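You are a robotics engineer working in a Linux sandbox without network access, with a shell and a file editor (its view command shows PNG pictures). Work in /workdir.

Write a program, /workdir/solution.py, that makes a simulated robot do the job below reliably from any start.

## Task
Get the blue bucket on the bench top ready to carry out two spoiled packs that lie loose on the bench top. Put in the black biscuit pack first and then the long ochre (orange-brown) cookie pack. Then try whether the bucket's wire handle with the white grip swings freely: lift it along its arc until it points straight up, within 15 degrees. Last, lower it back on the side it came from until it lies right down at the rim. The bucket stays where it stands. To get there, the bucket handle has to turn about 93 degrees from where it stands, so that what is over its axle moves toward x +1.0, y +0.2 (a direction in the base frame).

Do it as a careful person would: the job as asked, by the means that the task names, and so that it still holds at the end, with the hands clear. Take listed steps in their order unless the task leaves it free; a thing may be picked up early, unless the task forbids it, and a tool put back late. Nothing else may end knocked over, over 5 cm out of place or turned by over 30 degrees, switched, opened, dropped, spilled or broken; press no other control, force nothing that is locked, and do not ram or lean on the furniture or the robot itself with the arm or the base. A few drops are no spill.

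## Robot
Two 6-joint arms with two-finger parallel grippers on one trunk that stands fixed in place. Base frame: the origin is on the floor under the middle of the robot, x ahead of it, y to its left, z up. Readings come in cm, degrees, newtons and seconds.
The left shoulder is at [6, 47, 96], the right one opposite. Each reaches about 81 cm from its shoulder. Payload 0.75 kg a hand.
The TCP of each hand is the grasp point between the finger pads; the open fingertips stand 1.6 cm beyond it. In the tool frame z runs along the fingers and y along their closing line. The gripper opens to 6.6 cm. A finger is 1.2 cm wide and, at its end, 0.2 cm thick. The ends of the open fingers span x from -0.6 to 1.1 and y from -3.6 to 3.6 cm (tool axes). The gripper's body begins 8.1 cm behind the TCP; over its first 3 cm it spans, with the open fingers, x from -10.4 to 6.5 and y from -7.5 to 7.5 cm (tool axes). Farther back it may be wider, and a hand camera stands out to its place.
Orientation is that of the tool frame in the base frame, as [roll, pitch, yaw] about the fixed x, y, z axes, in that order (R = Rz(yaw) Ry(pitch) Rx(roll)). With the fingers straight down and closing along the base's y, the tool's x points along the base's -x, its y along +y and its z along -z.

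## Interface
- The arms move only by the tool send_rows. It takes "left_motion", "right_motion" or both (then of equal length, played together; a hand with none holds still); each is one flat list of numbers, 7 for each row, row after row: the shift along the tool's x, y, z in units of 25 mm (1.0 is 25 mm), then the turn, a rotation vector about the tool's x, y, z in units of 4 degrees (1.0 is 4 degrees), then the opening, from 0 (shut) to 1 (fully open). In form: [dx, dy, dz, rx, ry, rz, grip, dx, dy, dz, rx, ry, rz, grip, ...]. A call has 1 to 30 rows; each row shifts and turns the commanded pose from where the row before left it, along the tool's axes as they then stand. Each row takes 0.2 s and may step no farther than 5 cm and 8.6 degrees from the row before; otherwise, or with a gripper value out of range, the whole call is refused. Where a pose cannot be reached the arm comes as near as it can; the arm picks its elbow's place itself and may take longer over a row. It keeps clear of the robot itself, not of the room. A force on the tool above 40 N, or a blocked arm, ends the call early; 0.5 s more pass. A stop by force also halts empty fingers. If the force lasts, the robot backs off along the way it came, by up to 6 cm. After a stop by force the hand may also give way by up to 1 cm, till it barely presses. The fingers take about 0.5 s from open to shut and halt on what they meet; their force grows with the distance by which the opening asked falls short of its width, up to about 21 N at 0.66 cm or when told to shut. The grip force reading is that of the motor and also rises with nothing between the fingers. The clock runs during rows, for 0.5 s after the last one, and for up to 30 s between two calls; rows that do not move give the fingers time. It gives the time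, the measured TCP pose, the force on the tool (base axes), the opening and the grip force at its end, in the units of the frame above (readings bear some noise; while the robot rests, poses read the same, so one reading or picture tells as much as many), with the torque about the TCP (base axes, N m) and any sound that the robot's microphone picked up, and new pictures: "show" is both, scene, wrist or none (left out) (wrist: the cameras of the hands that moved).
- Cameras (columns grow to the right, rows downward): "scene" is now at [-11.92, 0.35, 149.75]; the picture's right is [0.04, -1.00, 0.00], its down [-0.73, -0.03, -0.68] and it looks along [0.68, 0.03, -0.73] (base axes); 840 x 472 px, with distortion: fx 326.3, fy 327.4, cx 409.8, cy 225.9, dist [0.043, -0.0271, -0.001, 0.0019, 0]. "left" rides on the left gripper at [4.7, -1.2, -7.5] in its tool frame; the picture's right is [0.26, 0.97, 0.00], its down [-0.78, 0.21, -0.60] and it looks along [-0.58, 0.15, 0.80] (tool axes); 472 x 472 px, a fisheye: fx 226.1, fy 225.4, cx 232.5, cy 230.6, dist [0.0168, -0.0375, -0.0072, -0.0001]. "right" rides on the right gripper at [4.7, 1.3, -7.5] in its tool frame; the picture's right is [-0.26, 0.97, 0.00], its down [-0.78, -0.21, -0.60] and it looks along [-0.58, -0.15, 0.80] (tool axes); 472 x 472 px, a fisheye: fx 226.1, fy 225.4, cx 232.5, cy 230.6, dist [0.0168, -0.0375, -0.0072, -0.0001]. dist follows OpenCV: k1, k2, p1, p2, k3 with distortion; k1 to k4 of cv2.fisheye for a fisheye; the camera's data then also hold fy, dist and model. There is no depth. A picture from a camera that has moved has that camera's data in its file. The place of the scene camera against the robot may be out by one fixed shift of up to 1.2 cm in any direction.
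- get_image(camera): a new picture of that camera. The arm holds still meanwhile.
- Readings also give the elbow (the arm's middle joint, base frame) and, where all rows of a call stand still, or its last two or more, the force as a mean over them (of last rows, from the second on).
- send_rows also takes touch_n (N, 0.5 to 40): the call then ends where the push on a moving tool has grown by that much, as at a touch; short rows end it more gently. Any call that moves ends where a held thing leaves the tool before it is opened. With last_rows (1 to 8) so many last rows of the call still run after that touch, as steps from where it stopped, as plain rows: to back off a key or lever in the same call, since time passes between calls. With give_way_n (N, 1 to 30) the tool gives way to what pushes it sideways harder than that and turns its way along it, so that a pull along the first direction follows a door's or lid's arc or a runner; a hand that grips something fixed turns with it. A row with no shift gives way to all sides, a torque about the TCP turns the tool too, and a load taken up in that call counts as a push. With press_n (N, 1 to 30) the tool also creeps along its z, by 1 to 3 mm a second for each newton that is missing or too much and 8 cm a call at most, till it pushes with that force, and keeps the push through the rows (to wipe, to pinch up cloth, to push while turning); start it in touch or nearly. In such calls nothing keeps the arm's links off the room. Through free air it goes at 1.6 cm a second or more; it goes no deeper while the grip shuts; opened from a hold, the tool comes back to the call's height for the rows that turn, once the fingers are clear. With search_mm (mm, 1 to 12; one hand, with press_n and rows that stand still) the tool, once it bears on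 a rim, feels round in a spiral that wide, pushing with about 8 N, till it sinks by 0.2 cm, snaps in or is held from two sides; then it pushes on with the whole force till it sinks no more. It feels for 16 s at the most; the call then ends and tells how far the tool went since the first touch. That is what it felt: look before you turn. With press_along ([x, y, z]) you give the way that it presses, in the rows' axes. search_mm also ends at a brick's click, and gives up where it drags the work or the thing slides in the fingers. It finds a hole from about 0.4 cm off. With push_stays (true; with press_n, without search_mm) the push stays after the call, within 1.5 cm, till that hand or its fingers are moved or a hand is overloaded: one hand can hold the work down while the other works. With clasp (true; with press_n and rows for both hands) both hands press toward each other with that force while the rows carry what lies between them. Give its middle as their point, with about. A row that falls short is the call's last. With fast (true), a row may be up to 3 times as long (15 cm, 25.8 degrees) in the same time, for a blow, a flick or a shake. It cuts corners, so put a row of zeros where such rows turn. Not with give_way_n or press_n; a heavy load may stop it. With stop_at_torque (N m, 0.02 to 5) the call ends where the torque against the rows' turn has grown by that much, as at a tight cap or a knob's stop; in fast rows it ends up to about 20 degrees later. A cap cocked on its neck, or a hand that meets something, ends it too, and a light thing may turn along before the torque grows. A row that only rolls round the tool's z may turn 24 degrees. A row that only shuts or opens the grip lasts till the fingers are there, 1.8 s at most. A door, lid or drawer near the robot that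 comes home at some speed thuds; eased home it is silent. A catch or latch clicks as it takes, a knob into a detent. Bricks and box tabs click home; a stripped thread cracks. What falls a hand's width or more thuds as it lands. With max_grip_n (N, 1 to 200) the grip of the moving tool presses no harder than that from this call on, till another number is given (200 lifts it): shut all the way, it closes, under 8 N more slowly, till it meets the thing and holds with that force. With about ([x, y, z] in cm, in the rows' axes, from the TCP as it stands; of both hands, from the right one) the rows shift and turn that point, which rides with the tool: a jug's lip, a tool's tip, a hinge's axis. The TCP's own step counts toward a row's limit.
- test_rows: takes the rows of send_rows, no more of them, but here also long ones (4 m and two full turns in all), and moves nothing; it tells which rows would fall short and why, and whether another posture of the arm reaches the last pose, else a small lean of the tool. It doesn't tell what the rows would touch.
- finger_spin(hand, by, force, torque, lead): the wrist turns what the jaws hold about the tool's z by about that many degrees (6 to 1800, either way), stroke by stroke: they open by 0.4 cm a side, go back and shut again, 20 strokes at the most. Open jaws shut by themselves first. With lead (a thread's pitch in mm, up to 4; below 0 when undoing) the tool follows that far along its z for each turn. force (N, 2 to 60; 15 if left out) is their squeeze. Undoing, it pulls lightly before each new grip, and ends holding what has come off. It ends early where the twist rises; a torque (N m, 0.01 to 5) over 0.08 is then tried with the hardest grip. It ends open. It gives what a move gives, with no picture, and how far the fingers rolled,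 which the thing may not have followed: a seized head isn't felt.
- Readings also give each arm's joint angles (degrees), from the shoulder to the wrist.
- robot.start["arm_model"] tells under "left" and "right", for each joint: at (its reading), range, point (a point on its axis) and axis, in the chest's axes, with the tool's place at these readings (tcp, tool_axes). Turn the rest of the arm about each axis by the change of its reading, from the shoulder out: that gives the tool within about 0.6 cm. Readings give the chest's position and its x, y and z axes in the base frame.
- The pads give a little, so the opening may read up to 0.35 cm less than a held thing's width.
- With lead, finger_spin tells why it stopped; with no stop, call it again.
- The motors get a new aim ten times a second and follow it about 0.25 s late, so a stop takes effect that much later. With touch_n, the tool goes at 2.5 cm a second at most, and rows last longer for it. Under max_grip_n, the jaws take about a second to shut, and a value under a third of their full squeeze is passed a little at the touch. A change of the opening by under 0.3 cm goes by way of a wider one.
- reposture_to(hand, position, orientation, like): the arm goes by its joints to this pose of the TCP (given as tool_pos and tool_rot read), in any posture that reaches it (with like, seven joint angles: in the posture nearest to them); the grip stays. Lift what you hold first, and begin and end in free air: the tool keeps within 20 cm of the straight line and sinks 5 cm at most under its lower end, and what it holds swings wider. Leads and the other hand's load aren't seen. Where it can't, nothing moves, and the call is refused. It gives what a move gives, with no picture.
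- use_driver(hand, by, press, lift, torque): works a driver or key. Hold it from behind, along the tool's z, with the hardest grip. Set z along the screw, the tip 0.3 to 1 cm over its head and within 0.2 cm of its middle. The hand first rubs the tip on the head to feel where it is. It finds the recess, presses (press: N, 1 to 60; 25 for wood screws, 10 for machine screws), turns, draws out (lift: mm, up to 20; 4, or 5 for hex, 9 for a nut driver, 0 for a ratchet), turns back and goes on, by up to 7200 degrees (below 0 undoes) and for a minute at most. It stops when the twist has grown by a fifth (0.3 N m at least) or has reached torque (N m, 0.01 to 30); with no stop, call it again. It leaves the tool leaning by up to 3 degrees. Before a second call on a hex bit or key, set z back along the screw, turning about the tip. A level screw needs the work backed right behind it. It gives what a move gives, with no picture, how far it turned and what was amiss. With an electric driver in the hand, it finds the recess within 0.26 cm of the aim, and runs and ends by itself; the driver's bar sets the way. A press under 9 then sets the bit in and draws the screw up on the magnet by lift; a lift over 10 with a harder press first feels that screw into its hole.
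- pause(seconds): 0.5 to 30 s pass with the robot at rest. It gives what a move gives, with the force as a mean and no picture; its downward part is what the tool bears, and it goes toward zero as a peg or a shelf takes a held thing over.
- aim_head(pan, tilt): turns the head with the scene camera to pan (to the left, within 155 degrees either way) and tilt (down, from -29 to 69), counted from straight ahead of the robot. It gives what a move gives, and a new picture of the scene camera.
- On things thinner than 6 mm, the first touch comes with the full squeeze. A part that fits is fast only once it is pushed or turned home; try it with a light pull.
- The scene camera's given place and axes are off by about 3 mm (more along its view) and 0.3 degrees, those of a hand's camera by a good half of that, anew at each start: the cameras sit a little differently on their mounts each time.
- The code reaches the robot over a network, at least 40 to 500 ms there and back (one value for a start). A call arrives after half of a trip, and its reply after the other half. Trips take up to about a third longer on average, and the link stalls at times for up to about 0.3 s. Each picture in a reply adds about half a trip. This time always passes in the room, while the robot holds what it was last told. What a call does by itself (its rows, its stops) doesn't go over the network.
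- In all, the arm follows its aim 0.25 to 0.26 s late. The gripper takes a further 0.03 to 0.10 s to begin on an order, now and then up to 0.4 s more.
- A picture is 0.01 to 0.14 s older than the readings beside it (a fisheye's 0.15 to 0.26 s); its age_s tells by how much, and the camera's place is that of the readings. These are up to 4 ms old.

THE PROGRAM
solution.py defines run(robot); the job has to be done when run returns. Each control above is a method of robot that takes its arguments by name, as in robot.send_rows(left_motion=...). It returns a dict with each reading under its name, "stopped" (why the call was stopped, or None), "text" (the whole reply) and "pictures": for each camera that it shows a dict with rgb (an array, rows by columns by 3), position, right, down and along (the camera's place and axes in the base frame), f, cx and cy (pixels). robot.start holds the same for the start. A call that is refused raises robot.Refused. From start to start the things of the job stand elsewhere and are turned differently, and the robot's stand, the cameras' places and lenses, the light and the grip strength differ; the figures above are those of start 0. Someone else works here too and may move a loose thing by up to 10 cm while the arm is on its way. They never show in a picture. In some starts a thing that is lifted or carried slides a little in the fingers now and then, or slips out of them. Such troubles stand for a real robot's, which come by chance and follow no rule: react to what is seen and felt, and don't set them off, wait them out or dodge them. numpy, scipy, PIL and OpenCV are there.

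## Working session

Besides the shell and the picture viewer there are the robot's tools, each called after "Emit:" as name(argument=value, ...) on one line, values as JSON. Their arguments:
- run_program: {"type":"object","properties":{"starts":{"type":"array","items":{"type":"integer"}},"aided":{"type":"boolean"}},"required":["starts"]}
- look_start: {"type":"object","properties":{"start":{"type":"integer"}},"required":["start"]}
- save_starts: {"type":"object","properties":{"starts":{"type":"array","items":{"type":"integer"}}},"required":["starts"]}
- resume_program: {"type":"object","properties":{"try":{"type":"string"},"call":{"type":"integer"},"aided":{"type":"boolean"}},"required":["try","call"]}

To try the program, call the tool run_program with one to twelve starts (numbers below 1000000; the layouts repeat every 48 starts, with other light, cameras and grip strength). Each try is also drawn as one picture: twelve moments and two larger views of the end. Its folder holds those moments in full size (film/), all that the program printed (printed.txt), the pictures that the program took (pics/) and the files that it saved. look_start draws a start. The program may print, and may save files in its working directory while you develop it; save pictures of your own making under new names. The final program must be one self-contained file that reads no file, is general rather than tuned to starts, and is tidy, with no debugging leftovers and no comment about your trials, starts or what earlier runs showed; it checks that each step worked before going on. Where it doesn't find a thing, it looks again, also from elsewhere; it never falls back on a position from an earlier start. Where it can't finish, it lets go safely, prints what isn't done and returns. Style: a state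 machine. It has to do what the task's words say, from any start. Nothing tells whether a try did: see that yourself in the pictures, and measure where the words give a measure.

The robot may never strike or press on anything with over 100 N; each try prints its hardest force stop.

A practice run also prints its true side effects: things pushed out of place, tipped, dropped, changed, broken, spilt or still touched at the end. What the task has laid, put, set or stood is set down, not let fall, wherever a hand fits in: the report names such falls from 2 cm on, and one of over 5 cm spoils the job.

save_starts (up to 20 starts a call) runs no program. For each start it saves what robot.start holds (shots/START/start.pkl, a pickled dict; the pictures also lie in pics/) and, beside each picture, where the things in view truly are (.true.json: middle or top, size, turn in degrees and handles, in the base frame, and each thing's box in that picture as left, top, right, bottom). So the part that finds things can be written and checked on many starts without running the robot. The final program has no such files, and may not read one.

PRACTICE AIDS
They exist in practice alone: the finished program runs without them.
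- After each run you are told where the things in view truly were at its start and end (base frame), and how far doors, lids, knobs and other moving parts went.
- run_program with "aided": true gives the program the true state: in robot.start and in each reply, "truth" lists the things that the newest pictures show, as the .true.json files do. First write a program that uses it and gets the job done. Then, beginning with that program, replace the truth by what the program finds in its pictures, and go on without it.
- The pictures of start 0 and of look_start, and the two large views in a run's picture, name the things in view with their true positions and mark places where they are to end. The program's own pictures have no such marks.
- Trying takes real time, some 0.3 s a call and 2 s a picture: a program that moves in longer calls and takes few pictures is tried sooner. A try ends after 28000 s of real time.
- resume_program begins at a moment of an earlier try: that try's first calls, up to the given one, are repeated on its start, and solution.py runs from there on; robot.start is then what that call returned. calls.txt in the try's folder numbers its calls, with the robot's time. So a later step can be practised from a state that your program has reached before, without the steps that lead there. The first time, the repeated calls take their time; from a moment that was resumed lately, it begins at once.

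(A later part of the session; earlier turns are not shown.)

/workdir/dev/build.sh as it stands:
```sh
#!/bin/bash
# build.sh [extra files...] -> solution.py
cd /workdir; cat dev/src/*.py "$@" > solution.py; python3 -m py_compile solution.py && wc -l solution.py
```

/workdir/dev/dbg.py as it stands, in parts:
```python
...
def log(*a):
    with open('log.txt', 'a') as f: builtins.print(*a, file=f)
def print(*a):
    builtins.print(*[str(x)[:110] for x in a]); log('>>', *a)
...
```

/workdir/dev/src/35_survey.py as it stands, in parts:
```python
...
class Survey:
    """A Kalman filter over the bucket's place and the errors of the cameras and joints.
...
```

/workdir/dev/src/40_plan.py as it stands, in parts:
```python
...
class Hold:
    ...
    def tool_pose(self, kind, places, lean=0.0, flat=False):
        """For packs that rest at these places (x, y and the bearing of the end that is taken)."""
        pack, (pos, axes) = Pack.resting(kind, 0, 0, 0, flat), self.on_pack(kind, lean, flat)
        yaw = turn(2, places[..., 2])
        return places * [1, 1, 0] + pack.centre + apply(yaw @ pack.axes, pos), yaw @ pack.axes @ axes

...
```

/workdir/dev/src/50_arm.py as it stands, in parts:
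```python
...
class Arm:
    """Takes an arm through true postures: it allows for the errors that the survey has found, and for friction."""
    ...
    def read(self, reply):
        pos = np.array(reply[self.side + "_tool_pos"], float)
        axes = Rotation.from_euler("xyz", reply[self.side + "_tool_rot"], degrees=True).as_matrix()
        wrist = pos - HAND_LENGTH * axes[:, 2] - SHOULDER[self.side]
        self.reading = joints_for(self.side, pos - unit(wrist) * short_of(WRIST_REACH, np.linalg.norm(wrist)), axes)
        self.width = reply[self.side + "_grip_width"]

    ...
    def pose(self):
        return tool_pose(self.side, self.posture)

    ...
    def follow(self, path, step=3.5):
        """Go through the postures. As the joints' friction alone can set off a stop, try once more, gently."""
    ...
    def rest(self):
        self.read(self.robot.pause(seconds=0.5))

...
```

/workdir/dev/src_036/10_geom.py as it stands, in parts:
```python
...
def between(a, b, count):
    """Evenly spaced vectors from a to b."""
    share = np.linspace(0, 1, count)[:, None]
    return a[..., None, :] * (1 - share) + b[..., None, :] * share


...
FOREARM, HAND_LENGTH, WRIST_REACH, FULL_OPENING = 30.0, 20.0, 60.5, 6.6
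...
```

Emit:
run_program(starts=[50,51,53,60,65,71])

```text
start 50: the program ran to its end; ended at 395 s after 154 calls; force stops 0; side effects: none; picture: runs/038_start50/film.png
truly, at the start (base frame, cm): chocolate biscuit pack middle [31.4, -41.6, 88.7], turned 62.0 degrees; bucket middle [40.0, -0.8, 98.2], turned 166.0 degrees; cookie pack middle [38.6, 35.4, 88.3], turned -156.0 degrees; bucket handle middle [43.3, 12.1, 108.8], turned to 93.0 degrees (shut 93.0, open -93.0); stock carton left flap middle [58.8, -47.0, 108.6], turned to 52.3 degrees (shut -90.0, open 60.0)
truly, at the end (base frame, cm): bucket middle [40.0, -0.8, 98.2], turned 167.0 degrees; cookie pack middle [42.0, -2.2, 95.6]; bucket handle middle [43.0, 12.1, 108.8], turned to 93.0 degrees (shut 93.0, open -93.0); stock carton left flap middle [58.8, -47.0, 108.6], turned to 52.3 degrees (shut -90.0, open 60.0); print key middle [69.0, 44.5, 93.3], slid to -0.0 (shut 0.0, open 0.3)
truly, parts that move: bucket handle turns from 93 (shut) to -93 (open) degrees: 93 at the start, 5.6 to 93 on the way, 93 at the end; stock carton left flap turns from -90 (shut) to 60 (open) degrees: 52.3 at the start, 52.3 to 52.3 on the way, 52.3 at the end; clear key slides from 0 (shut) to 3 (open) mm: -0 at the start, -0 to -0 on the way, -0 at the end; print key slides from 0 (shut) to 3 (open) mm: -0 at the start, -0 to -0 on the way, -0 at the end; station power switch turns from -12 (shut) to 12 (open) degrees: 12 at the start, 12 to 12 on the way, 12 at the end; spray bottle trigger turns from 0 (shut) to 20 (open) degrees: -0 at the start, -0 to -0 on the way, -0 at the end
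The black biscuit pack is in the bucket.
The ochre cookie pack is in the bucket.
The handle swings up freely.
The handle lies at the rim again. All is done.

start 51: the program ran to its end; ended at 397 s after 178 calls; force stops 0; side effects: none; picture: runs/038_start51/film.png
truly, at the start (base frame, cm): chocolate biscuit pack middle [27.9, -26.6, 88.7], turned -12.0 degrees; bucket middle [47.0, -4.2, 98.2], turned -95.0 degrees; cookie pack middle [40.0, 37.6, 88.3], turned 33.0 degrees; bucket handle middle [33.8, -3.1, 108.8], turned to 93.0 degrees (shut 93.0, open -93.0); stock carton left flap middle [53.8, -42.0, 108.6], turned to 52.3 degrees (shut -90.0, open 60.0); print key middle [64.0, 49.5, 93.3], slid to -0.0 (shut 0.0, open 0.3); clear key middle [64.0, 44.5, 93.3], slid to -0.0 (shut 0.0, open 0.3)
truly, at the end (base frame, cm): chocolate biscuit pack middle [46.0, -4.4, 89.1]; bucket middle [46.9, -3.6, 98.2], turned -93.0 degrees; cookie pack middle [45.8, -3.1, 95.8]; bucket handle middle [33.6, -2.9, 108.8], turned to 93.0 degrees (shut 93.0, open -93.0); stock carton left flap middle [53.8, -42.0, 108.6], turned to 52.3 degrees (shut -90.0, open 60.0); clear key middle [64.0, 44.5, 93.3], slid to -0.0 (shut 0.0, open 0.3); print key middle [64.0, 49.5, 93.3], slid to -0.0 (shut 0.0, open 0.3)
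truly, parts that move: bucket handle turns from 93 (shut) to -93 (open) degrees: 93 at the start, 5.7 to 93 on the way, 93 at the end; stock carton left flap turns from -90 (shut) to 60 (open) degrees: 52.3 at the start, 52.3 to 52.3 on the way, 52.3 at the end; print key slides from 0 (shut) to 3 (open) mm: -0 at the start, -0 to -0 on the way, -0 at the end; clear key slides from 0 (shut) to 3 (open) mm: -0 at the start, -0 to -0 on the way, -0 at the end; stock carton back flap turns from -90 (shut) to 60 (open) degrees: 38.2 at the start, 38.2 to 38.2 on the way, 38.2 at the end; station power switch turns from -12 (shut) to 12 (open) degrees: 12 at the start, 12 to 12 on the way, 12 at the end; label roll lid turns from 0 (shut) to 93 (open) degrees: -0 at the start, -0 to -0 on the way, -0 at the end; spray bottle trigger turns from 0 (shut) to 20 (open) degrees: -0 at the start, -0 to -0 on the way, -0 at the end
Trouble in grasp: the black biscuit pack is not between the fingers
The black biscuit pack is in the bucket.
The ochre cookie pack is in the bucket.
The handle swings up freely.
The handle lies at the rim again. All is done.

start 53: the program ran to its end; ended at 441 s after 208 calls; force stops 0; side effects: none; picture: runs/038_start53/film.png
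truly, at the start (base frame, cm): chocolate biscuit pack middle [36.3, -25.0, 88.7], turned 140.0 degrees; bucket middle [39.5, 6.1, 98.2], turned -89.0 degrees; cookie pack middle [45.5, 26.5, 88.3], turned -7.0 degrees; bucket handle middle [26.2, 5.9, 108.8], turned to 93.0 degrees (shut 93.0, open -93.0); stock carton left flap middle [58.8, -42.0, 108.6], turned to 52.3 degrees (shut -90.0, open 60.0)
truly, at the end (base frame, cm): bucket middle [39.4, 6.2, 98.2], turned -90.0 degrees; cookie pack middle [36.9, 7.3, 95.5]; bucket handle middle [26.1, 6.2, 108.8], turned to 93.0 degrees (shut 93.0, open -93.0); stock carton left flap middle [58.8, -42.0, 108.6], turned to 52.3 degrees (shut -90.0, open 60.0); print key middle [69.0, 49.5, 93.3], slid to -0.0 (shut 0.0, open 0.3); clear key middle [69.0, 44.5, 93.3], slid to -0.0 (shut 0.0, open 0.3)
truly, parts that move: bucket handle turns from 93 (shut) to -93 (open) degrees: 93 at the start, 4.8 to 93 on the way, 93 at the end; stock carton left flap turns from -90 (shut) to 60 (open) degrees: 52.3 at the start, 52.3 to 52.3 on the way, 52.3 at the end; clear key slides from 0 (shut) to 3 (open) mm: -0 at the start, -0 to -0 on the way, -0 at the end; print key slides from 0 (shut) to 3 (open) mm: -0 at the start, -0 to -0 on the way, -0 at the end; station power switch turns from -12 (shut) to 12 (open) degrees: 12 at the start, 12 to 12 on the way, 12 at the end; stock carton back flap turns from -90 (shut) to 60 (open) degrees: 38.2 at the start, 38.2 to 38.2 on the way, 38.2 at the end; label roll lid turns from 0 (shut) to 93 (open) degrees: -0 at the start, -0 to -0 on the way, -0 at the end; spray bottle trigger turns from 0 (shut) to 20 (open) degrees: -0 at the start, -0 to -0 on the way, -0 at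 the end
The black biscuit pack is in the bucket.
Trouble in grasp: the ochre cookie pack is not between the fingers
The ochre cookie pack is in the bucket.
The handle swings up freely.
The handle lies at the rim again. All is done.

start 60: the program ran to its end; ended at 383 s after 178 calls; force stops 0; side effects: none; picture: runs/038_start60/film.png
truly, at the start (base frame, cm): chocolate biscuit pack middle [39.8, -34.8, 88.7], turned 20.0 degrees; bucket middle [42.4, -4.2, 98.2], turned 112.0 degrees; cookie pack middle [41.9, 30.6, 88.3], turned -138.0 degrees; bucket handle middle [54.7, 0.9, 108.8], turned to 93.0 degrees (shut 93.0, open -93.0); stock carton left flap middle [53.8, -42.0, 108.6], turned to 52.3 degrees (shut -90.0, open 60.0); print key middle [64.0, 49.5, 93.3], slid to -0.0 (shut 0.0, open 0.3); clear key middle [64.0, 44.5, 93.3], slid to -0.0 (shut 0.0, open 0.3)
truly, at the end (base frame, cm): bucket middle [42.3, -4.2, 98.2], turned 113.0 degrees; cookie pack middle [44.7, -5.1, 95.8]; bucket handle middle [54.5, 1.0, 108.8], turned to 93.0 degrees (shut 93.0, open -93.0); stock carton left flap middle [53.8, -42.0, 108.6], turned to 52.3 degrees (shut -90.0, open 60.0); clear key middle [64.0, 44.5, 93.3], slid to -0.0 (shut 0.0, open 0.3); print key middle [64.0, 49.5, 93.3], slid to -0.0 (shut 0.0, open 0.3); station power switch middle [69.6, 47.0, 93.2], turned to 12.0 degrees (shut -12.0, open 12.0)
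truly, parts that move: bucket handle turns from 93 (shut) to -93 (open) degrees: 93 at the start, 4.1 to 93 on the way, 93 at the end; stock carton left flap turns from -90 (shut) to 60 (open) degrees: 52.3 at the start, 52.3 to 52.3 on the way, 52.3 at the end; print key slides from 0 (shut) to 3 (open) mm: -0 at the start, -0 to -0 on the way, -0 at the end; clear key slides from 0 (shut) to 3 (open) mm: -0 at the start, -0 to -0 on the way, -0 at the end; stock carton back flap turns from -90 (shut) to 60 (open) degrees: 38.2 at the start, 38.2 to 38.2 on the way, 38.2 at the end; station power switch turns from -12 (shut) to 12 (open) degrees: 12 at the start, 12 to 12 on the way, 12 at the end; label roll lid turns from 0 (shut) to 93 (open) degrees: -0 at the start, -0 to -0 on the way, -0 at the end; spray bottle trigger turns from 0 (shut) to 20 (open) degrees: -0 at the start, -0 to -0 on the way, -0 at the end
Trouble in grasp: the black biscuit pack is not between the fingers
The black biscuit pack is in the bucket.
The ochre cookie pack is in the bucket.
The handle swings up freely.
The handle lies at the rim again. All is done.

start 65: the program ran to its end; ended at 356 s after 154 calls; force stops 0; side effects: none; picture: runs/038_start65/film.png
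truly, at the start (base frame, cm): chocolate biscuit pack middle [32.6, -39.8, 88.7], turned 39.0 degrees; bucket middle [41.4, -0.9, 98.2], turned -175.0 degrees; cookie pack middle [45.6, 25.2, 88.3], turned 53.0 degrees; bucket handle middle [40.2, 12.3, 108.8], turned to 93.0 degrees (shut 93.0, open -93.0); stock carton left flap middle [58.8, -47.0, 108.6], turned to 52.3 degrees (shut -90.0, open 60.0)
truly, at the end (base frame, cm): bucket middle [41.3, -1.0, 98.2], turned -173.0 degrees; cookie pack middle [36.5, -1.2, 93.7]; bucket handle middle [39.7, 12.1, 108.8], turned to 93.0 degrees (shut 93.0, open -93.0); stock carton left flap middle [58.8, -47.0, 108.6], turned to 52.3 degrees (shut -90.0, open 60.0)
truly, parts that move: bucket handle turns from 93 (shut) to -93 (open) degrees: 93 at the start, 4.9 to 93 on the way, 93 at the end; stock carton left flap turns from -90 (shut) to 60 (open) degrees: 52.3 at the start, 52.3 to 52.3 on the way, 52.3 at the end; clear key slides from 0 (shut) to 3 (open) mm: -0 at the start, -0 to -0 on the way, -0 at the end; print key slides from 0 (shut) to 3 (open) mm: -0 at the start, -0 to -0 on the way, -0 at the end; station power switch turns from -12 (shut) to 12 (open) degrees: 12 at the start, 12 to 12 on the way, 12 at the end; label roll lid turns from 0 (shut) to 93 (open) degrees: -0 at the start, -0 to -0 on the way, -0 at the end; spray bottle trigger turns from 0 (shut) to 20 (open) degrees: -0 at the start, -0 to -0 on the way, -0 at the end
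The black biscuit pack is in the bucket.
The ochre cookie pack is in the bucket.
The handle swings up freely.
The handle lies at the rim again. All is done.

start 71: the program ran to its end; ended at 416 s after 165 calls; force stops 0; side effects: cookies ginger was dropped, not set down; cookie pack was let fall 25 cm into its place; picture: runs/038_start71/film.png
truly, at the start (base frame, cm): chocolate biscuit pack middle [43.6, -17.1, 88.7], turned 168.0 degrees; bucket middle [39.6, 7.7, 98.2], turned 9.0 degrees; cookie pack middle [47.3, 42.8, 88.3], turned -49.0 degrees; bucket handle middle [41.8, -5.4, 108.8], turned to 93.0 degrees (shut 93.0, open -93.0); stock carton left flap middle [58.8, -37.0, 108.6], turned to 52.3 degrees (shut -90.0, open 60.0)
truly, at the end (base frame, cm): chocolate biscuit pack middle [41.1, 6.6, 89.1]; bucket middle [39.5, 7.9, 98.2], turned 9.0 degrees; cookie pack middle [35.3, 6.7, 91.3]; bucket handle middle [41.6, -5.2, 108.8], turned to 93.0 degrees (shut 93.0, open -93.0); stock carton left flap middle [58.8, -37.0, 108.6], turned to 52.3 degrees (shut -90.0, open 60.0); clear key middle [69.0, 49.5, 93.3], slid to -0.0 (shut 0.0, open 0.3)
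truly, parts that move: bucket handle turns from 93 (shut) to -93 (open) degrees: 93 at the start, 4.3 to 93 on the way, 93 at the end; stock carton left flap turns from -90 (shut) to 60 (open) degrees: 52.3 at the start, 52.3 to 52.3 on the way, 52.3 at the end; clear key slides from 0 (shut) to 3 (open) mm: -0 at the start, -0 to -0 on the way, -0 at the end; print key slides from 0 (shut) to 3 (open) mm: -0 at the start, -0 to -0 on the way, -0 at the end; station power switch turns from -12 (shut) to 12 (open) degrees: 12 at the start, 12 to 12 on the way, 12 at the end; stock carton back flap turns from -90 (shut) to 60 (open) degrees: 38.2 at the start, 38.2 to 38.2 on the way, 38.2 at the end; label roll lid turns from 0 (shut) to 93 (open) degrees: -0 at the start, -0 to -0 on the way, -0 at the end; spray bottle trigger turns from 0 (shut) to 20 (open) degrees: -0 at the start, -0 to -0 on the way, -0 at the end
The black biscuit pack is in the bucket.
The ochre cookie pack is in the bucket.
The handle swings up freely.
The handle lies at the rim again. All is done.
```

```bash
cd /workdir; python3 dev/lg2.py 038 | cut -c1-600; sed -n 14,45p runs/038_start71/log.txt | cut -c1-220; sed -n 55,105p runs/038_start71/calls.txt | tr '\n' ';'; ls runs/038_start71/pics | grep png | tr '\n' ' '
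```

```text
start50 | r(4,62)4.4T | err0.3,z-0.0 | l(4.5,50)4.1T | err0.3,z0.7 | SW l -1 [32., -1., 0., 9.] | P 0 T 0.36 out -0.10 | P 5 T 0.51 out 0.06
start51 | r(4,62)4.7T | >> grasp: the black biscuit pack is not between the fingers | r(4,62)4.7T | err0.1,z-0.2 | l(3.5,75)6.1T | err0.0,z0.6 | SW r 1 [36., 24., -9., -11.] | P 0 T 0.36 out -0.00 | P 5 T 0.51 out 0.08
start53 | r(5,40)5.6T | err0.2,z-0.2 | l(3.5,75)3.6T | >> grasp: the ochre cookie pack is not between the fingers | l(4,62)3.6T | err0.2,z0.8 | SW l 1 [-29., -0., 0., 0.] | P 0 T 0.36 out -0.09 | stage 5 tilt [0.6 1.4] err 0.1 w 0.34 0.36 | P 5 T 0.51 out 0.06 | P 5 T 0.36 out 0.01
start60 | r(2.5,70)4.1T | >> grasp: the black biscuit pack is not between the fingers | r(2.5,70)4.1T | err0.2,z-0.1 | l(5,40)5.0T | err0.4,z0.7 | SW l -1 [32., 18., -3., -4.] | P 0 T 0.36 out -0.05 | P 5 T 0.51 out 0.12
start65 | r(2.5,70)4.6T | err0.0,z-0.1 | l(4.5,50)4.2T | err0.5,z0.8 | SW l 1 [34., 24., 2., 9.] | P 0 T 0.36 out -0.09 | P 5 T 0.51 out 0.07
start71 | r(5,40)5.8T | err0.2,z-0.4 | l(2.5,70)3.4T | err0.2,z1.0 | SW r -1 [-35., -27., 2., 7.] | P 0 T 0.36 out -0.01 | P 5 T 0.51 out 0.02
put_in t166 cpu5 r [ 36.3   3.9 124.1] w 6.59 
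>> The black biscuit pack is in the bucket.
check_bucket t174 cpu0 r [ 38.7   7.  116.2] w 6.59 (array([40.64,  7.05]), 64)
locate t187 cpu4 r [ 30.3 -46.9 115.8] w 6.59 (array([47.06, 43.09]), 125, np.False_)
choose t40 cpu16 l [ 29.5  47.  115.6] w 6.59 ('left', Hold(offset=2.5, slope=70, camera_down=False), 3.4, True)
   seen (array([47.08, 43.6 ]), 131, np.False_)
reach t211 cpu1 l [ 47.6  40.8 101.6] w 6.59 (array([47.08, 43.6 ]), 131, np.False_)
   share 0.98
   share 0.96
   share 0.89
   shut 2.43 7.7 [48.58 41.82 89.46]
grasp t234 cpu0 l [48.6 41.8 94.3] w 2.43 
   release at [39.69  7.18 95.09] err [ 0.21 -0.13  1.02] w 2.11 planned COM [38.58  8.27 92.82]
put_in t265 cpu2 l [ 38.    8.8 127.4] w 6.59 
>> The ochre cookie pack is in the bucket.
check_bucket t273 cpu0 l [ 40.    7.4 116.4] w 6.59 (array([35.46,  5.9 ]), -106)
plan_swing t296 cpu6 r [ 28.8  -9.8 107.8] w 1.7 ('right', -1, array([-35., -27.,   2.,   7.]), Bucket(foot=array([39.38,  7.87, 85.  ]), yaw=np.float64(280.0)))
   shut 0.35 21.8 [ 31.75  -5.84 109.1 ]
   pinch_at 0 True bite 0.36 out -0.01
pinch t315 cpu1 r [ 31.8  -5.8 109.1] w 0.35 
pass_rim t334 cpu2 r [ 31.7  -5.2 113.5] w 1.02 
   shut 0.35 22.0 [ 30.05   5.38 121.26]
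>> The handle swings up freely.
raise_handle t355 cpu0 r [ 30.1   5.4 121.2] w 1.06 
   shut 0.35 22.1 [ 31.66  -5.14 113.25]
   pinch_at 5 True bite 0.51 out 0.02
lower_handle t408 cpu1 r [ 28.7  -9.6 108.8] w 1.7 
check_handle t415 cpu0 r [ 30.2 -46.9 115.8] w 1.7 
>> The handle lies at the rim again. All is done.
55 161.7 s send_rows;56 166.0 s send_rows;57 172.6 s send_rows;58 173.9 s pause;59 174.2 s get_image;60 182.2 s send_rows;61 186.6 s send_rows;62 187.9 s aim_head;63 205.7 s send_rows;64 209.6 s send_rows;65 210.9 s pause;66 211.3 s get_image;67 214.3 s send_rows;68 215.5 s send_rows;69 216.8 s pause;70 217.1 s get_image;71 219.0 s send_rows;72 220.3 s send_rows;73 221.7 s pause;74 222.0 s get_image;75 223.7 s send_rows;76 225.1 s send_rows;77 226.5 s pause;78 226.7 s get_image;79 230.1 s send_rows;80 231.4 s pause;81 233.6 s send_rows;82 241.9 s send_rows;83 243.2 s aim_head;84 249.0 s send_rows;85 252.0 s send_rows;86 258.8 s send_rows;87 260.4 s send_rows;88 265.2 s send_rows;89 271.6 s send_rows;90 272.9 s pause;91 273.2 s get_image;92 277.5 s send_rows;93 281.3 s send_rows;94 282.6 s aim_head;95 294.7 s send_rows;96 296.3 s send_rows;97 297.6 s aim_head;98 299.3 s aim_head;99 301.3 s pause;100 301.6 s get_image;101 303.5 s aim_head;102 305.3 s send_rows;103 306.7 s send_rows;104 308.3 s send_rows;105 309.7 s send_rows;000_left.png 000_right.png 000_scene.png 001_scene.png 005_left.png 009_left.png 015_left.png 019_left.png 025_right.png 029_right.png 033_right.png 037_right.png 040_scene.png 046_right.png 051_right.png 056_right.png 060_right.png 068_scene.png 078_right.png 082_scene.png 087_left.png 092_left.png 096_left.png 100_left.png 106_scene.png 116_left.png 119_scene.png 122_scene.png 123_scene.png 125_right.png 126_scene.png 136_scene.png 138_scene.png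 140_scene.png 142_scene.png 144_scene.png 181_scene.png 183_scene.png 185_scene.png 187_scene.png 189_scene.png 193_scene.png 
```

View /workdir/runs/038_start71/film.png

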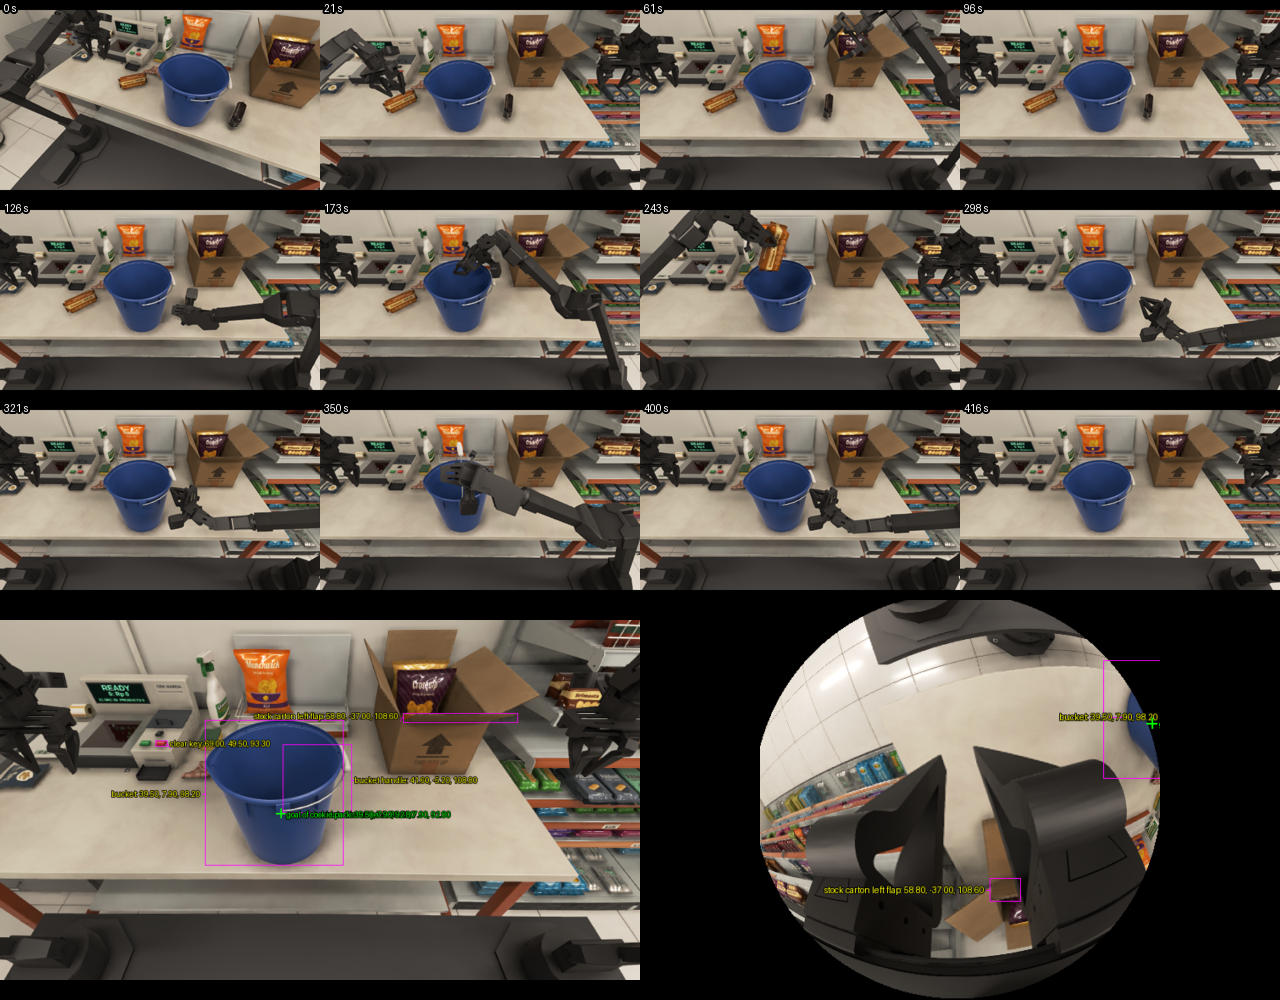

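```bash
cd /workdir; cat > dev/t62.py <<'E'
import pickle,sys,numpy as np
exec(open('/workdir/dev/load.py').read())
np.set_printoptions(precision=1,suppress=True,linewidth=200)
L=pickle.load(open(f'runs/{sys.argv[1]}/dbg.pkl','rb'))
for side,t,q,c,f,st,w in L['reads']:
    if float(sys.argv[2])<=t<=float(sys.argv[3]): p,a=tool_pose(side,q); print(side[0],t,'q',q,'p',p,'z',a[:,2].round(2),'F',f,'w',w,st)
E
python3 dev/t62.py 038_start71 222 275; python3 - <<'E'
from PIL import Image
d='/workdir/runs/038_start71/pics/'
a=Image.open(d+'106_scene.png').crop((250,0,560,330)).resize((620,660),Image.LANCZOS)
b=Image.open(d+'100_left.png').resize((660,660)); c=Image.open(d+'116_left.png').resize((660,660))
o=Image.new('RGB',(1940,660)); o.paste(b,(0,0)); o.paste(a,(660,0)); o.paste(c,(1280,0)); o.save('/workdir/dev/z.png')
E
```

```text
l 223.7 q [-13.8  30.5  75.5  12.6  88.6  31.2] p [50.1 40.7 91.7] z [-0.2  0.3 -0.9] F [18.5, -4.6, 0.0] w 6.59 None
l 225.1 q [-13.4  30.5  80.2  12.7  84.   30.9] p [49.3 41.2 89.3] z [-0.2  0.3 -0.9] F [18.6, -4.9, -0.8] w 6.59 None
l 226.5 q [-13.4  30.5  80.2  12.7  84.   30.9] p [49.3 41.2 89.3] z [-0.2  0.3 -0.9] F [17.4, -4.7, -1.7] w 6.59 None
l 230.1 q [-13.2  30.3  80.6  12.7  83.8  31. ] p [49.3 41.3 89.3] z [-0.2  0.3 -0.9] F [13.0, -4.6, 0.6] w 2.78 None
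l 231.4 q [-13.2  30.3  80.6  12.7  83.8  31. ] p [49.3 41.3 89.3] z [-0.2  0.3 -0.9] F [13.4, -3.3, -0.3] w 2.43 None
l 233.6 q [-13.2  27.9  75.1  12.7  92.1  32.9] p [49.3 41.4 94.1] z [-0.2  0.3 -0.9] F [0.2, -0.1, -10.1] w 2.43 None
l 241.9 q [-51.5   3.5  58.7   2.8  64.2  -5.5] p [ 38.1   8.1 127.7] z [ 0.5 -0.6 -0.6] F [6.4, -7.5, 1.5] w 2.21 None
l 249.0 q [-51.   23.8  72.    1.5  67.9  -8.8] p [39.7  6.1 98.8] z [ 0.2 -0.2 -1. ] F [0.2, -0.5, 5.0] w 2.21 None
l 252.0 q [-50.9  27.1  73.1   1.7  67.2  -7.8] p [39.8  6.3 95.2] z [ 0.2 -0.1 -1. ] F [-1.7, 3.7, 10.2] w 2.11 None
l 258.8 q [-51.   27.9  73.8   1.8  67.1  -7.6] p [39.5  6.5 94. ] z [ 0.1 -0.1 -1. ] F [-6.2, 8.3, 1.2] w 5.09 None
l 260.4 q [-51.1  28.   73.7   1.8  67.2  -7.7] p [39.5  6.5 94. ] z [ 0.1 -0.1 -1. ] F [-6.2, 6.5, 2.2] w 6.46 None
l 265.2 q [-51.5   3.2  58.8   2.8  63.9  -5.4] p [ 38.    8.1 128. ] z [ 0.5 -0.6 -0.6] F [0.6, -2.1, -5.5] w 6.59 None
l 271.6 q [-57.3  13.1  60.7  20.6  71.8 146.2] p [ 39.9   6.5 116.9] z [ 0.6 -0.3 -0.8] F [-3.8, 7.5, -3.2] w 6.59 None
l 272.9 q [-57.3  13.1  60.7  20.5  71.9 146.2] p [ 39.9   6.5 116.9] z [ 0.6 -0.3 -0.8] F [-2.8, 7.9, -3.0] w 6.59 None
```

View /workdir/dev/z.png

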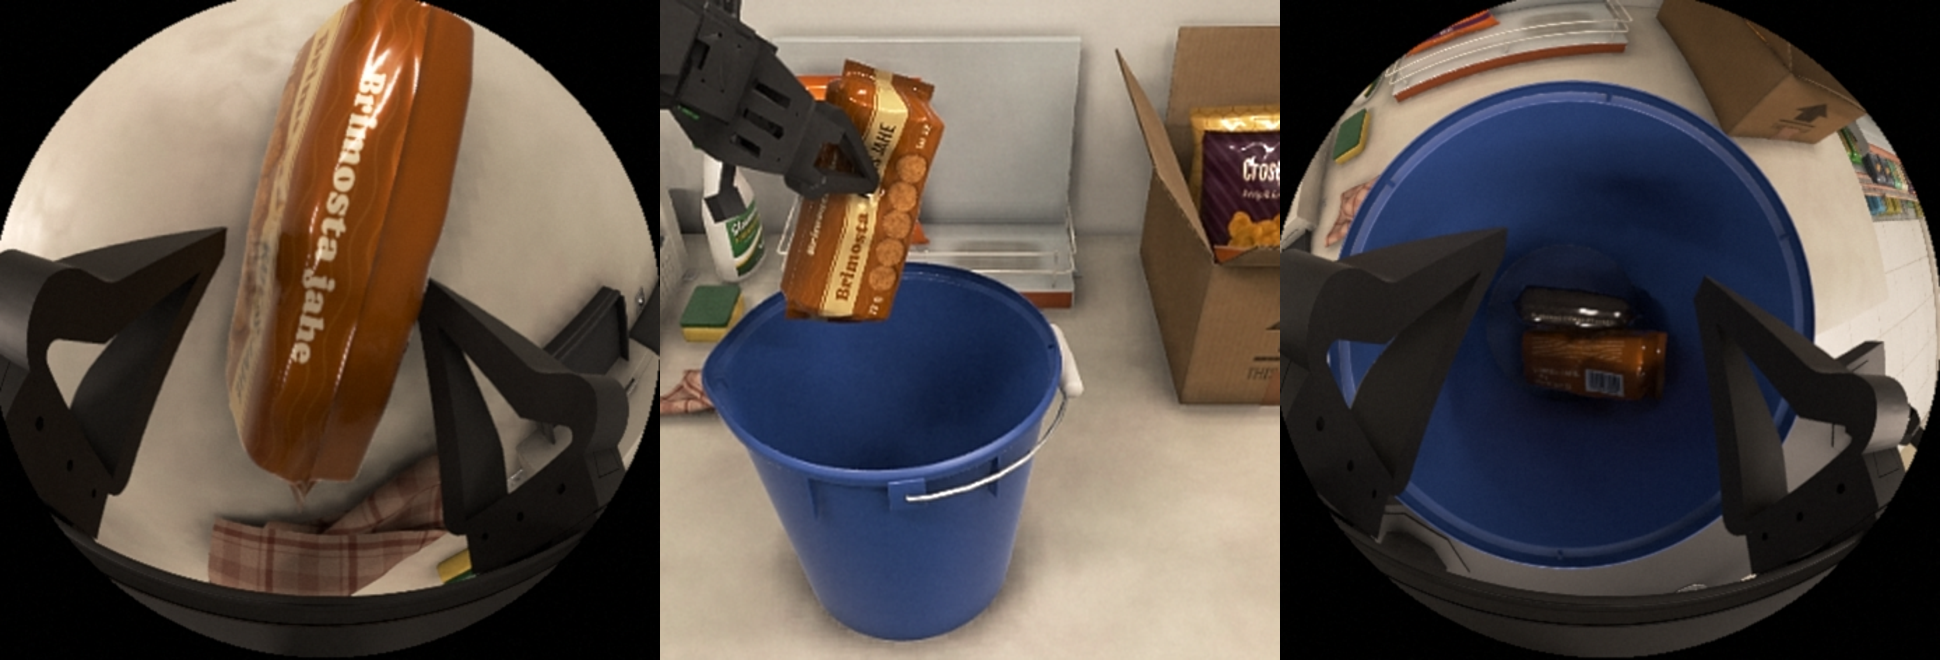

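```bash
cd /workdir; python3 - <<'E'
import pickle,glob,numpy as np
np.set_printoptions(precision=4,suppress=True,linewidth=200)
L=pickle.load(open('runs/038_start71/dbg.pkl','rb'))
for side,t,q,c,f,st,w in L['reads']:
    if 251<=t<=266: print(t,repr(c),repr(q))
for d in sorted(glob.glob('runs/03[2568]_*')):
    R=pickle.load(open(d+'/dbg.pkl','rb'))['reads']
    print(d[5:],[(R[i][6],R[i+1][6],R[i+2][6]) for i in range(1,len(R)-2) if R[i-1][6]<3.6 and 4.2<R[i][6]<5.4])
E
cat > dev/e16.py <<'E'


# probe: rise from the release posture in steps, with pictures and truth
def run(robot):
    A = Arm(robot, 'left', Survey()); A.command = np.array(CMD); A.opening = FULL_OPENING
    top = np.array([-51.5, 3.2, 58.8, 2.8, 63.9, -5.4]); mid = np.array([-51., 23.8, 72., 1.5, 67.9, -8.8])
    def show(tag):
        A.rest(); r = robot.get_image(camera='left')
        print(tag, A.pose[0].round(1), A.width, [(t['name'][:6], t.get('centre'), t.get('top_z')) for t in r.get('truth', []) if 'pack' in t['name']])
    show('open')
    for q in list(between(A.reading, mid, 3)[1:]) + list(between(mid, top, 7)[[1, 2, 4, 6]]):
        A.follow([q], 2.0); show('up')
E
```

```text
252.0 array([-50.8156,  23.6519,  72.1334,   1.4296,  67.9481,  -9.1756]) array([-50.8882,  27.0505,  73.0999,   1.7476,  67.1592,  -7.7875])
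258.8 array([-50.7972,  27.872 ,  73.6186,   1.7929,  67.1231,  -7.6464]) array([-51.039 ,  27.9471,  73.782 ,   1.817 ,  67.1003,  -7.6121])
260.4 array([-50.7972,  27.872 ,  73.6186,   1.7929,  67.1231,  -7.6464]) array([-51.0602,  27.9992,  73.7214,   1.8277,  67.2117,  -7.7344])
265.2 array([-50.7972,  27.872 ,  73.6186,   1.7929,  67.1231,  -7.6464]) array([-51.5201,   3.2486,  58.7525,   2.7521,  63.8949,  -5.3836])
032_start10 [(4.64, 6.59, 6.59), (4.56, 6.56, 6.56), (5.1, 6.59, 6.59)]
032_start13 [(4.59, 6.59, 6.59), (5.12, 6.6, 6.6), (5.12, 6.59, 6.59)]
032_start16 [(4.58, 6.58, 6.58), (5.08, 6.61, 6.61)]
032_start22 [(4.57, 6.56, 6.56), (5.08, 6.6, 6.6)]
032_start26 [(4.62, 6.61, 6.61), (4.9, 6.58, 6.58), (5.15, 6.55, 6.55)]
032_start30 [(4.59, 6.6, 6.6), (4.62, 6.57, 6.57), (5.12, 6.6, 6.6)]
035_start48 [(4.57, 6.58, 6.58), (5.1, 6.56, 6.56)]
035_start52 [(4.6, 6.6, 6.6), (5.13, 6.6, 6.6)]
035_start54 [(5.15, 6.57, 6.57), (5.1, 6.57, 6.57)]
035_start55 [(4.64, 6.59, 6.59), (5.15, 6.59, 6.59)]
035_start57 [(4.63, 6.6, 6.6), (5.08, 6.57, 6.57), (5.1, 6.58, 6.57)]
035_start62 []
036_start62 [(4.62, 6.59, 6.59), (5.1, 6.57, 6.59)]
036_start63 [(4.61, 6.59, 6.59), (4.57, 6.59, 6.59), (5.0, 6.59, 6.59)]
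036_start66 [(4.55, 6.54, 6.54), (5.08, 6.58, 6.58)]
036_start68 [(4.62, 6.59, 6.59), (5.12, 6.59, 6.59)]
036_start72 [(4.58, 6.55, 6.55), (5.15, 6.58, 6.58)]
036_start73 [(4.56, 6.56, 6.56), (5.13, 6.6, 6.6), (5.12, 6.59, 6.6)]
038_start50 [(4.61, 6.6, 6.6), (5.13, 6.56, 6.56)]
038_start51 [(4.64, 6.6, 6.6), (5.08, 6.56, 6.56)]
038_start53 [(4.54, 6.54, 6.54), (5.14, 6.59, 6.59)]
038_start60 [(4.6, 6.59, 6.59), (5.06, 6.57, 6.57)]
038_start65 [(4.65, 6.6, 6.6), (5.12, 6.6, 6.6)]
038_start71 [(4.64, 6.59, 6.59), (5.09, 6.46, 6.59)]
```

```bash
cd /workdir; cp solution.py dev/solution_038.py; sed -i 's/np.array(CMD)/np.array([-50.7972, 27.872, 73.6186, 1.7929, 67.1231, -7.6464])/' dev/e16.py; dev/build.sh dev/e16.py
```

```text
1903 solution.py
```

Emit:
resume_program(try="038_start71", call=87, aided=true)

```text
start 71: the program ran to its end; ended at 284 s after 20 calls; force stops 0; side effects: none; picture: runs/039_start71/film.png
truly, at the start (base frame, cm): chocolate biscuit pack middle [43.6, -17.1, 88.7], turned 168.0 degrees; bucket middle [39.6, 7.7, 98.2], turned 9.0 degrees; cookie pack middle [47.3, 42.8, 88.3], turned -49.0 degrees; bucket handle middle [41.8, -5.4, 108.8], turned to 93.0 degrees (shut 93.0, open -93.0); stock carton left flap middle [58.8, -37.0, 108.6], turned to 52.3 degrees (shut -90.0, open 60.0)
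truly, at the end (base frame, cm): chocolate biscuit pack middle [41.5, 6.4, 89.1]; bucket middle [39.6, 7.7, 98.2], turned 10.0 degrees; bucket handle middle [41.8, -5.4, 108.8], turned to 93.0 degrees (shut 93.0, open -93.0); stock carton left flap middle [58.8, -37.0, 108.6], turned to 52.3 degrees (shut -90.0, open 60.0)
truly, parts that move: bucket handle turns from 93 (shut) to -93 (open) degrees: 93 at the start, 93 to 93 on the way, 93 at the end; stock carton left flap turns from -90 (shut) to 60 (open) degrees: 52.3 at the start, 52.3 to 52.3 on the way, 52.3 at the end; clear key slides from 0 (shut) to 3 (open) mm: -0 at the start, -0 to -0 on the way, -0 at the end; print key slides from 0 (shut) to 3 (open) mm: -0 at the start, -0 to -0 on the way, -0 at the end; station power switch turns from -12 (shut) to 12 (open) degrees: 12 at the start, 12 to 12 on the way, 12 at the end; stock carton back flap turns from -90 (shut) to 60 (open) degrees: 38.2 at the start, 38.2 to 38.2 on the way, 38.2 at the end; label roll lid turns from 0 (shut) to 93 (open) degrees: -0 at the start, -0 to -0 on the way, -0 at the end; spray bottle trigger turns from 0 (shut) to 20 (open) degrees: -0 at the start, -0 to -0 on the way, -0 at the end
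open [39.5  6.5 94. ] 6.56 [('chocol', [41.0, 6.8, 89.0], 92.8), ('cookie', [36.2, 8.0, 93.0], 100.7)]
up [39.5  6.3 96.6] 6.59 [('chocol', [41.4, 6.5, 89.1], 92.8), ('cookie', [36.2, 8.5, 91.2], 97.1)]
up [39.6  6.2 98.9] 6.59 [('chocol', [41.5, 6.4, 89.1], 92.8), ('cookie', [35.4, 8.0, 88.7], 92.1)]
up [ 40.1   5.6 103.8] 6.59 [('chocol', [41.5, 6.4, 89.1], 92.8), ('cookie', [35.4, 8.0, 88.7], 92.1)]
up [ 40.3   5.3 108.8] 6.59 [('chocol', [41.5, 6.4, 89.1], 92.8), ('cookie', [35.4, 8.0, 88.7], 92.1)]
up [ 39.7   6.1 118.4] 6.59 [('chocol', [41.5, 6.4, 89.1], 92.8), ('cookie', [35.4, 8.0, 88.7], 92.1)]
up [ 37.8   8.2 128.1] 6.59 [('chocol', [41.5, 6.4, 89.1], 92.8), ('cookie', [35.4, 8.0, 88.7], 92.1)]
```

```bash
cd /workdir; cp dev/solution_038.py solution.py; ls runs/039_start71/pics runs/039_start71/film runs/038_start71/film | tr '\n' ' '; python3 - <<'E'
from PIL import Image
import glob
fs=sorted(glob.glob('/workdir/runs/039_start71/pics/*_left.png'))[-7:][:4]
o=Image.new('RGB',(472*4,472))
for i,f in enumerate(fs): o.paste(Image.open(f).point(lambda v:255*(v/255)**0.7),(472*i,0))
o.save('/workdir/dev/z.png')
E
```

```text
runs/038_start71/film: 00_0s.png 01_21s.png 02_61s.png 03_96s.png 04_126s.png 05_173s.png 06_243s.png 07_298s.png 08_321s.png 09_350s.png 10_400s.png 11_416s.png  runs/039_start71/film: 00_0s.png 01_21s.png 02_34s.png 03_56s.png 04_67s.png 05_103s.png 06_119s.png 07_152s.png 08_173s.png 09_217s.png 10_243s.png 11_284s.png  runs/039_start71/pics: 116_left.json 116_left.png 119_left.json 119_left.png 122_left.json 122_left.png 125_left.json 125_left.png 129_left.json 129_left.png 132_left.json 132_left.png 135_left.json 135_left.png 
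```

View /workdir/dev/z.png

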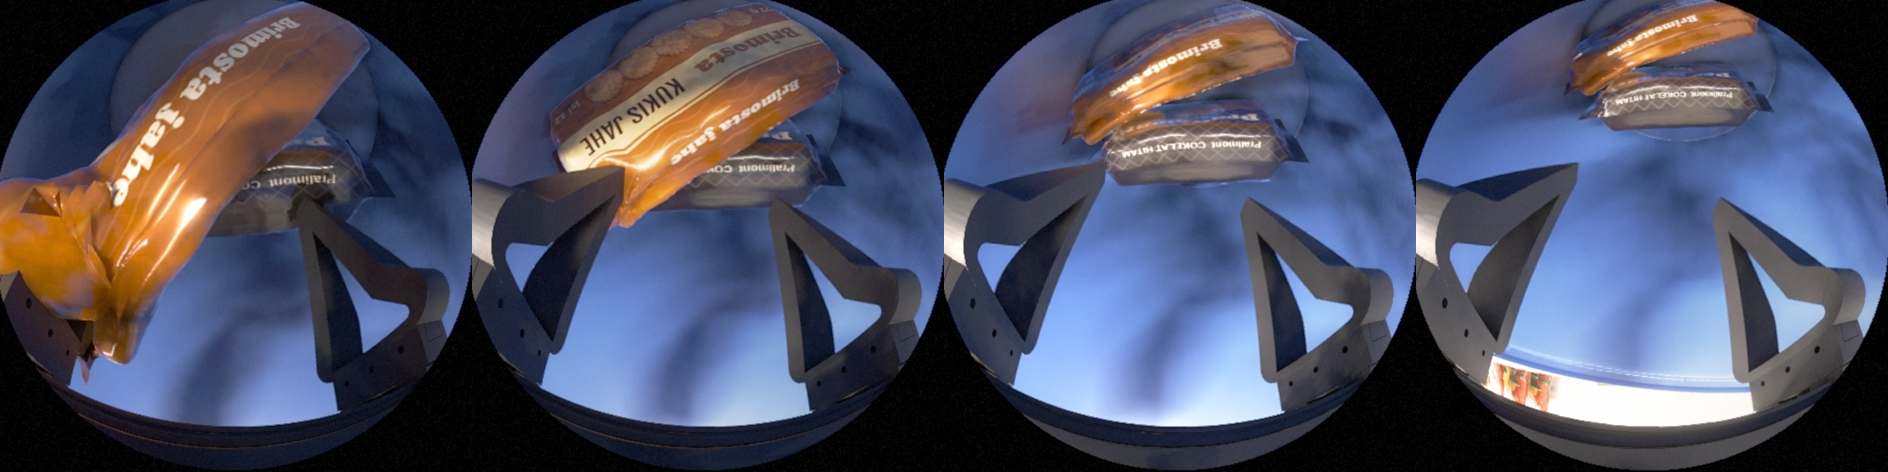

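```bash
cd /workdir; cat > dev/e17.py <<'E'


# probe: look at the top of the way out
def run(robot):
    def show(tag):
        for cam in ('left', 'scene'):
            r = robot.get_image(camera=cam)
            print(tag, cam, [(t['name'][:6], t.get('centre'), t.get('top_z')) for t in r.get('truth', []) if 'pack' in t['name']])
    show('top'); robot.pause(seconds=2); show('later')
E
dev/build.sh dev/e17.py; python3 - <<'E'
import pickle,numpy as np,glob,re
for d in sorted(glob.glob('/workdir/runs/03[25678]_*')):
    t=open(d+'/log.txt').read()
    print(d[14:], re.findall(r'shut ([\d.]+ [\d.]+)',t)[:5], re.findall(r'\] w ([\d.]+) planned',t))
E
```

```text
1900 solution.py
032_start10 ['2.16 30.6', '2.13 31.9', '2.67 6.5', '0.3 33.0', '0.32 33.1'] ['2.16', '2.13', '2.24']
032_start13 ['2.11 31.8', '2.94 5.8', '2.61 6.0', '0.34 33.1', '0.0 25.7'] ['2.1', '2.75', '2.33']
032_start16 ['1.97 31.5', '3.1 5.2', '0.35 33.2', '0.32 32.8', '0.35 33.0'] ['1.97', '2.81']
032_start22 ['2.07 27.3', '2.35 7.3', '0.32 28.5', '0.32 28.2', '0.36 27.6'] ['2.06', '2.06']
032_start26 ['2.02 32.4', '2.13 31.3', '3.05 5.4', '0.34 32.7', '0.31 32.9'] ['2.02', '2.13', '2.66']
032_start30 ['2.39 22.2', '2.33 21.9', '2.51 6.8', '0.34 22.9', '0.34 22.6'] ['2.36', '2.33', '2.33']
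035_start48 ['2.04 30.3', '2.74 5.9', '0.34 31.6', '0.34 32.7', '0.34 31.9'] ['2.04', '2.59']
035_start52 ['1.77 31.5', '2.58 6.1', '0.32 32.9', '0.32 32.8', '0.35 33.1'] ['1.77', '2.3']
035_start54 ['1.86 29.9', '3.02 4.9', '0.33 29.7', '0.33 30.0', '0.33 29.6'] ['1.83', '2.67']
035_start55 ['2.07 29.5', '2.81 5.8', '0.32 31.4', '0.32 30.9', '0.32 30.7'] ['2.05', '2.68']
035_start57 ['2.11 32.0', '2.89 5.8', '2.69 6.1', '0.0 23.3', '0.32 33.3'] ['2.09', '2.76', '2.43']
035_start62 [] []
036_start62 ['2.08 31.7', '2.88 5.9', '0.36 32.8', '0.36 32.8', '0.36 33.1'] ['2.06', '2.6']
036_start63 ['2.16 31.3', '2.09 31.4', '3.1 5.2', '0.32 32.8', '0.32 32.8'] ['2.12', '2.09', '2.7']
036_start66 ['2.06 31.6', '2.9 6.3', '0.35 32.7', '0.35 33.0', '0.35 33.0'] ['2.06', '2.45']
036_start68 ['2.06 32.2', '2.86 6.0', '0.32 32.6', '0.34 33.5', '0.32 33.4'] ['2.04', '2.83']
036_start72 ['2.11 31.5', '2.73 5.7', '0.31 33.0', '0.34 32.8', '0.0 25.7'] ['2.11', '2.5']
036_start73 ['2.1 30.9', '2.92 5.7', '2.96 5.7', '0.33 33.1', '0.34 32.7'] ['2.12', '2.81', '2.4']
037_start62 ['2.06 30.2', '2.18 32.0', '2.9 5.5', '0.36 33.2', '0.36 33.1'] ['2.02', '2.18', '2.62']
038_start50 ['2.07 30.9', '2.92 6.1', '0.32 32.4', '0.34 32.4', '0.32 33.2'] ['2.06', '2.65']
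038_start51 ['2.08 31.5', '2.88 5.8', '0.32 33.4', '0.32 33.0', '0.32 32.9'] ['2.08', '2.72']
038_start53 ['2.19 23.1', '2.83 6.9', '0.34 24.2', '0.34 23.6', '0.34 23.9'] ['2.18', '2.43']
038_start60 ['2.14 31.4', '2.94 6.0', '0.34 33.0', '0.34 33.0', '0.34 33.8'] ['2.12', '2.67']
038_start65 ['2.39 19.3', '2.7 7.7', '0.34 21.1', '0.37 20.9', '0.34 21.0'] ['2.36', '2.29']
038_start71 ['2.18 21.8', '2.43 7.7', '0.35 21.8', '0.35 22.0', '0.35 22.1'] ['2.18', '2.11']
```

Emit:
resume_program(try="038_start71", call=88, aided=true)

```text
start 71: the program ran to its end; ended at 270 s after 5 calls; force stops 0; side effects: cookies ginger was dropped, not set down; cookie pack was let fall 25 cm into its place; picture: runs/040_start71/film.png
truly, at the start (base frame, cm): chocolate biscuit pack middle [43.6, -17.1, 88.7], turned 168.0 degrees; bucket middle [39.6, 7.7, 98.2], turned 9.0 degrees; cookie pack middle [47.3, 42.8, 88.3], turned -49.0 degrees; bucket handle middle [41.8, -5.4, 108.8], turned to 93.0 degrees (shut 93.0, open -93.0); stock carton left flap middle [58.8, -37.0, 108.6], turned to 52.3 degrees (shut -90.0, open 60.0)
truly, at the end (base frame, cm): bucket middle [39.6, 7.7, 98.2], turned 9.0 degrees; bucket handle middle [41.8, -5.4, 108.8], turned to 93.0 degrees (shut 93.0, open -93.0); stock carton left flap middle [58.8, -37.0, 108.6], turned to 52.3 degrees (shut -90.0, open 60.0)
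truly, parts that move: bucket handle turns from 93 (shut) to -93 (open) degrees: 93 at the start, 93 to 93 on the way, 93 at the end; stock carton left flap turns from -90 (shut) to 60 (open) degrees: 52.3 at the start, 52.3 to 52.3 on the way, 52.3 at the end
top left []
top scene []
later left []
later scene []
```

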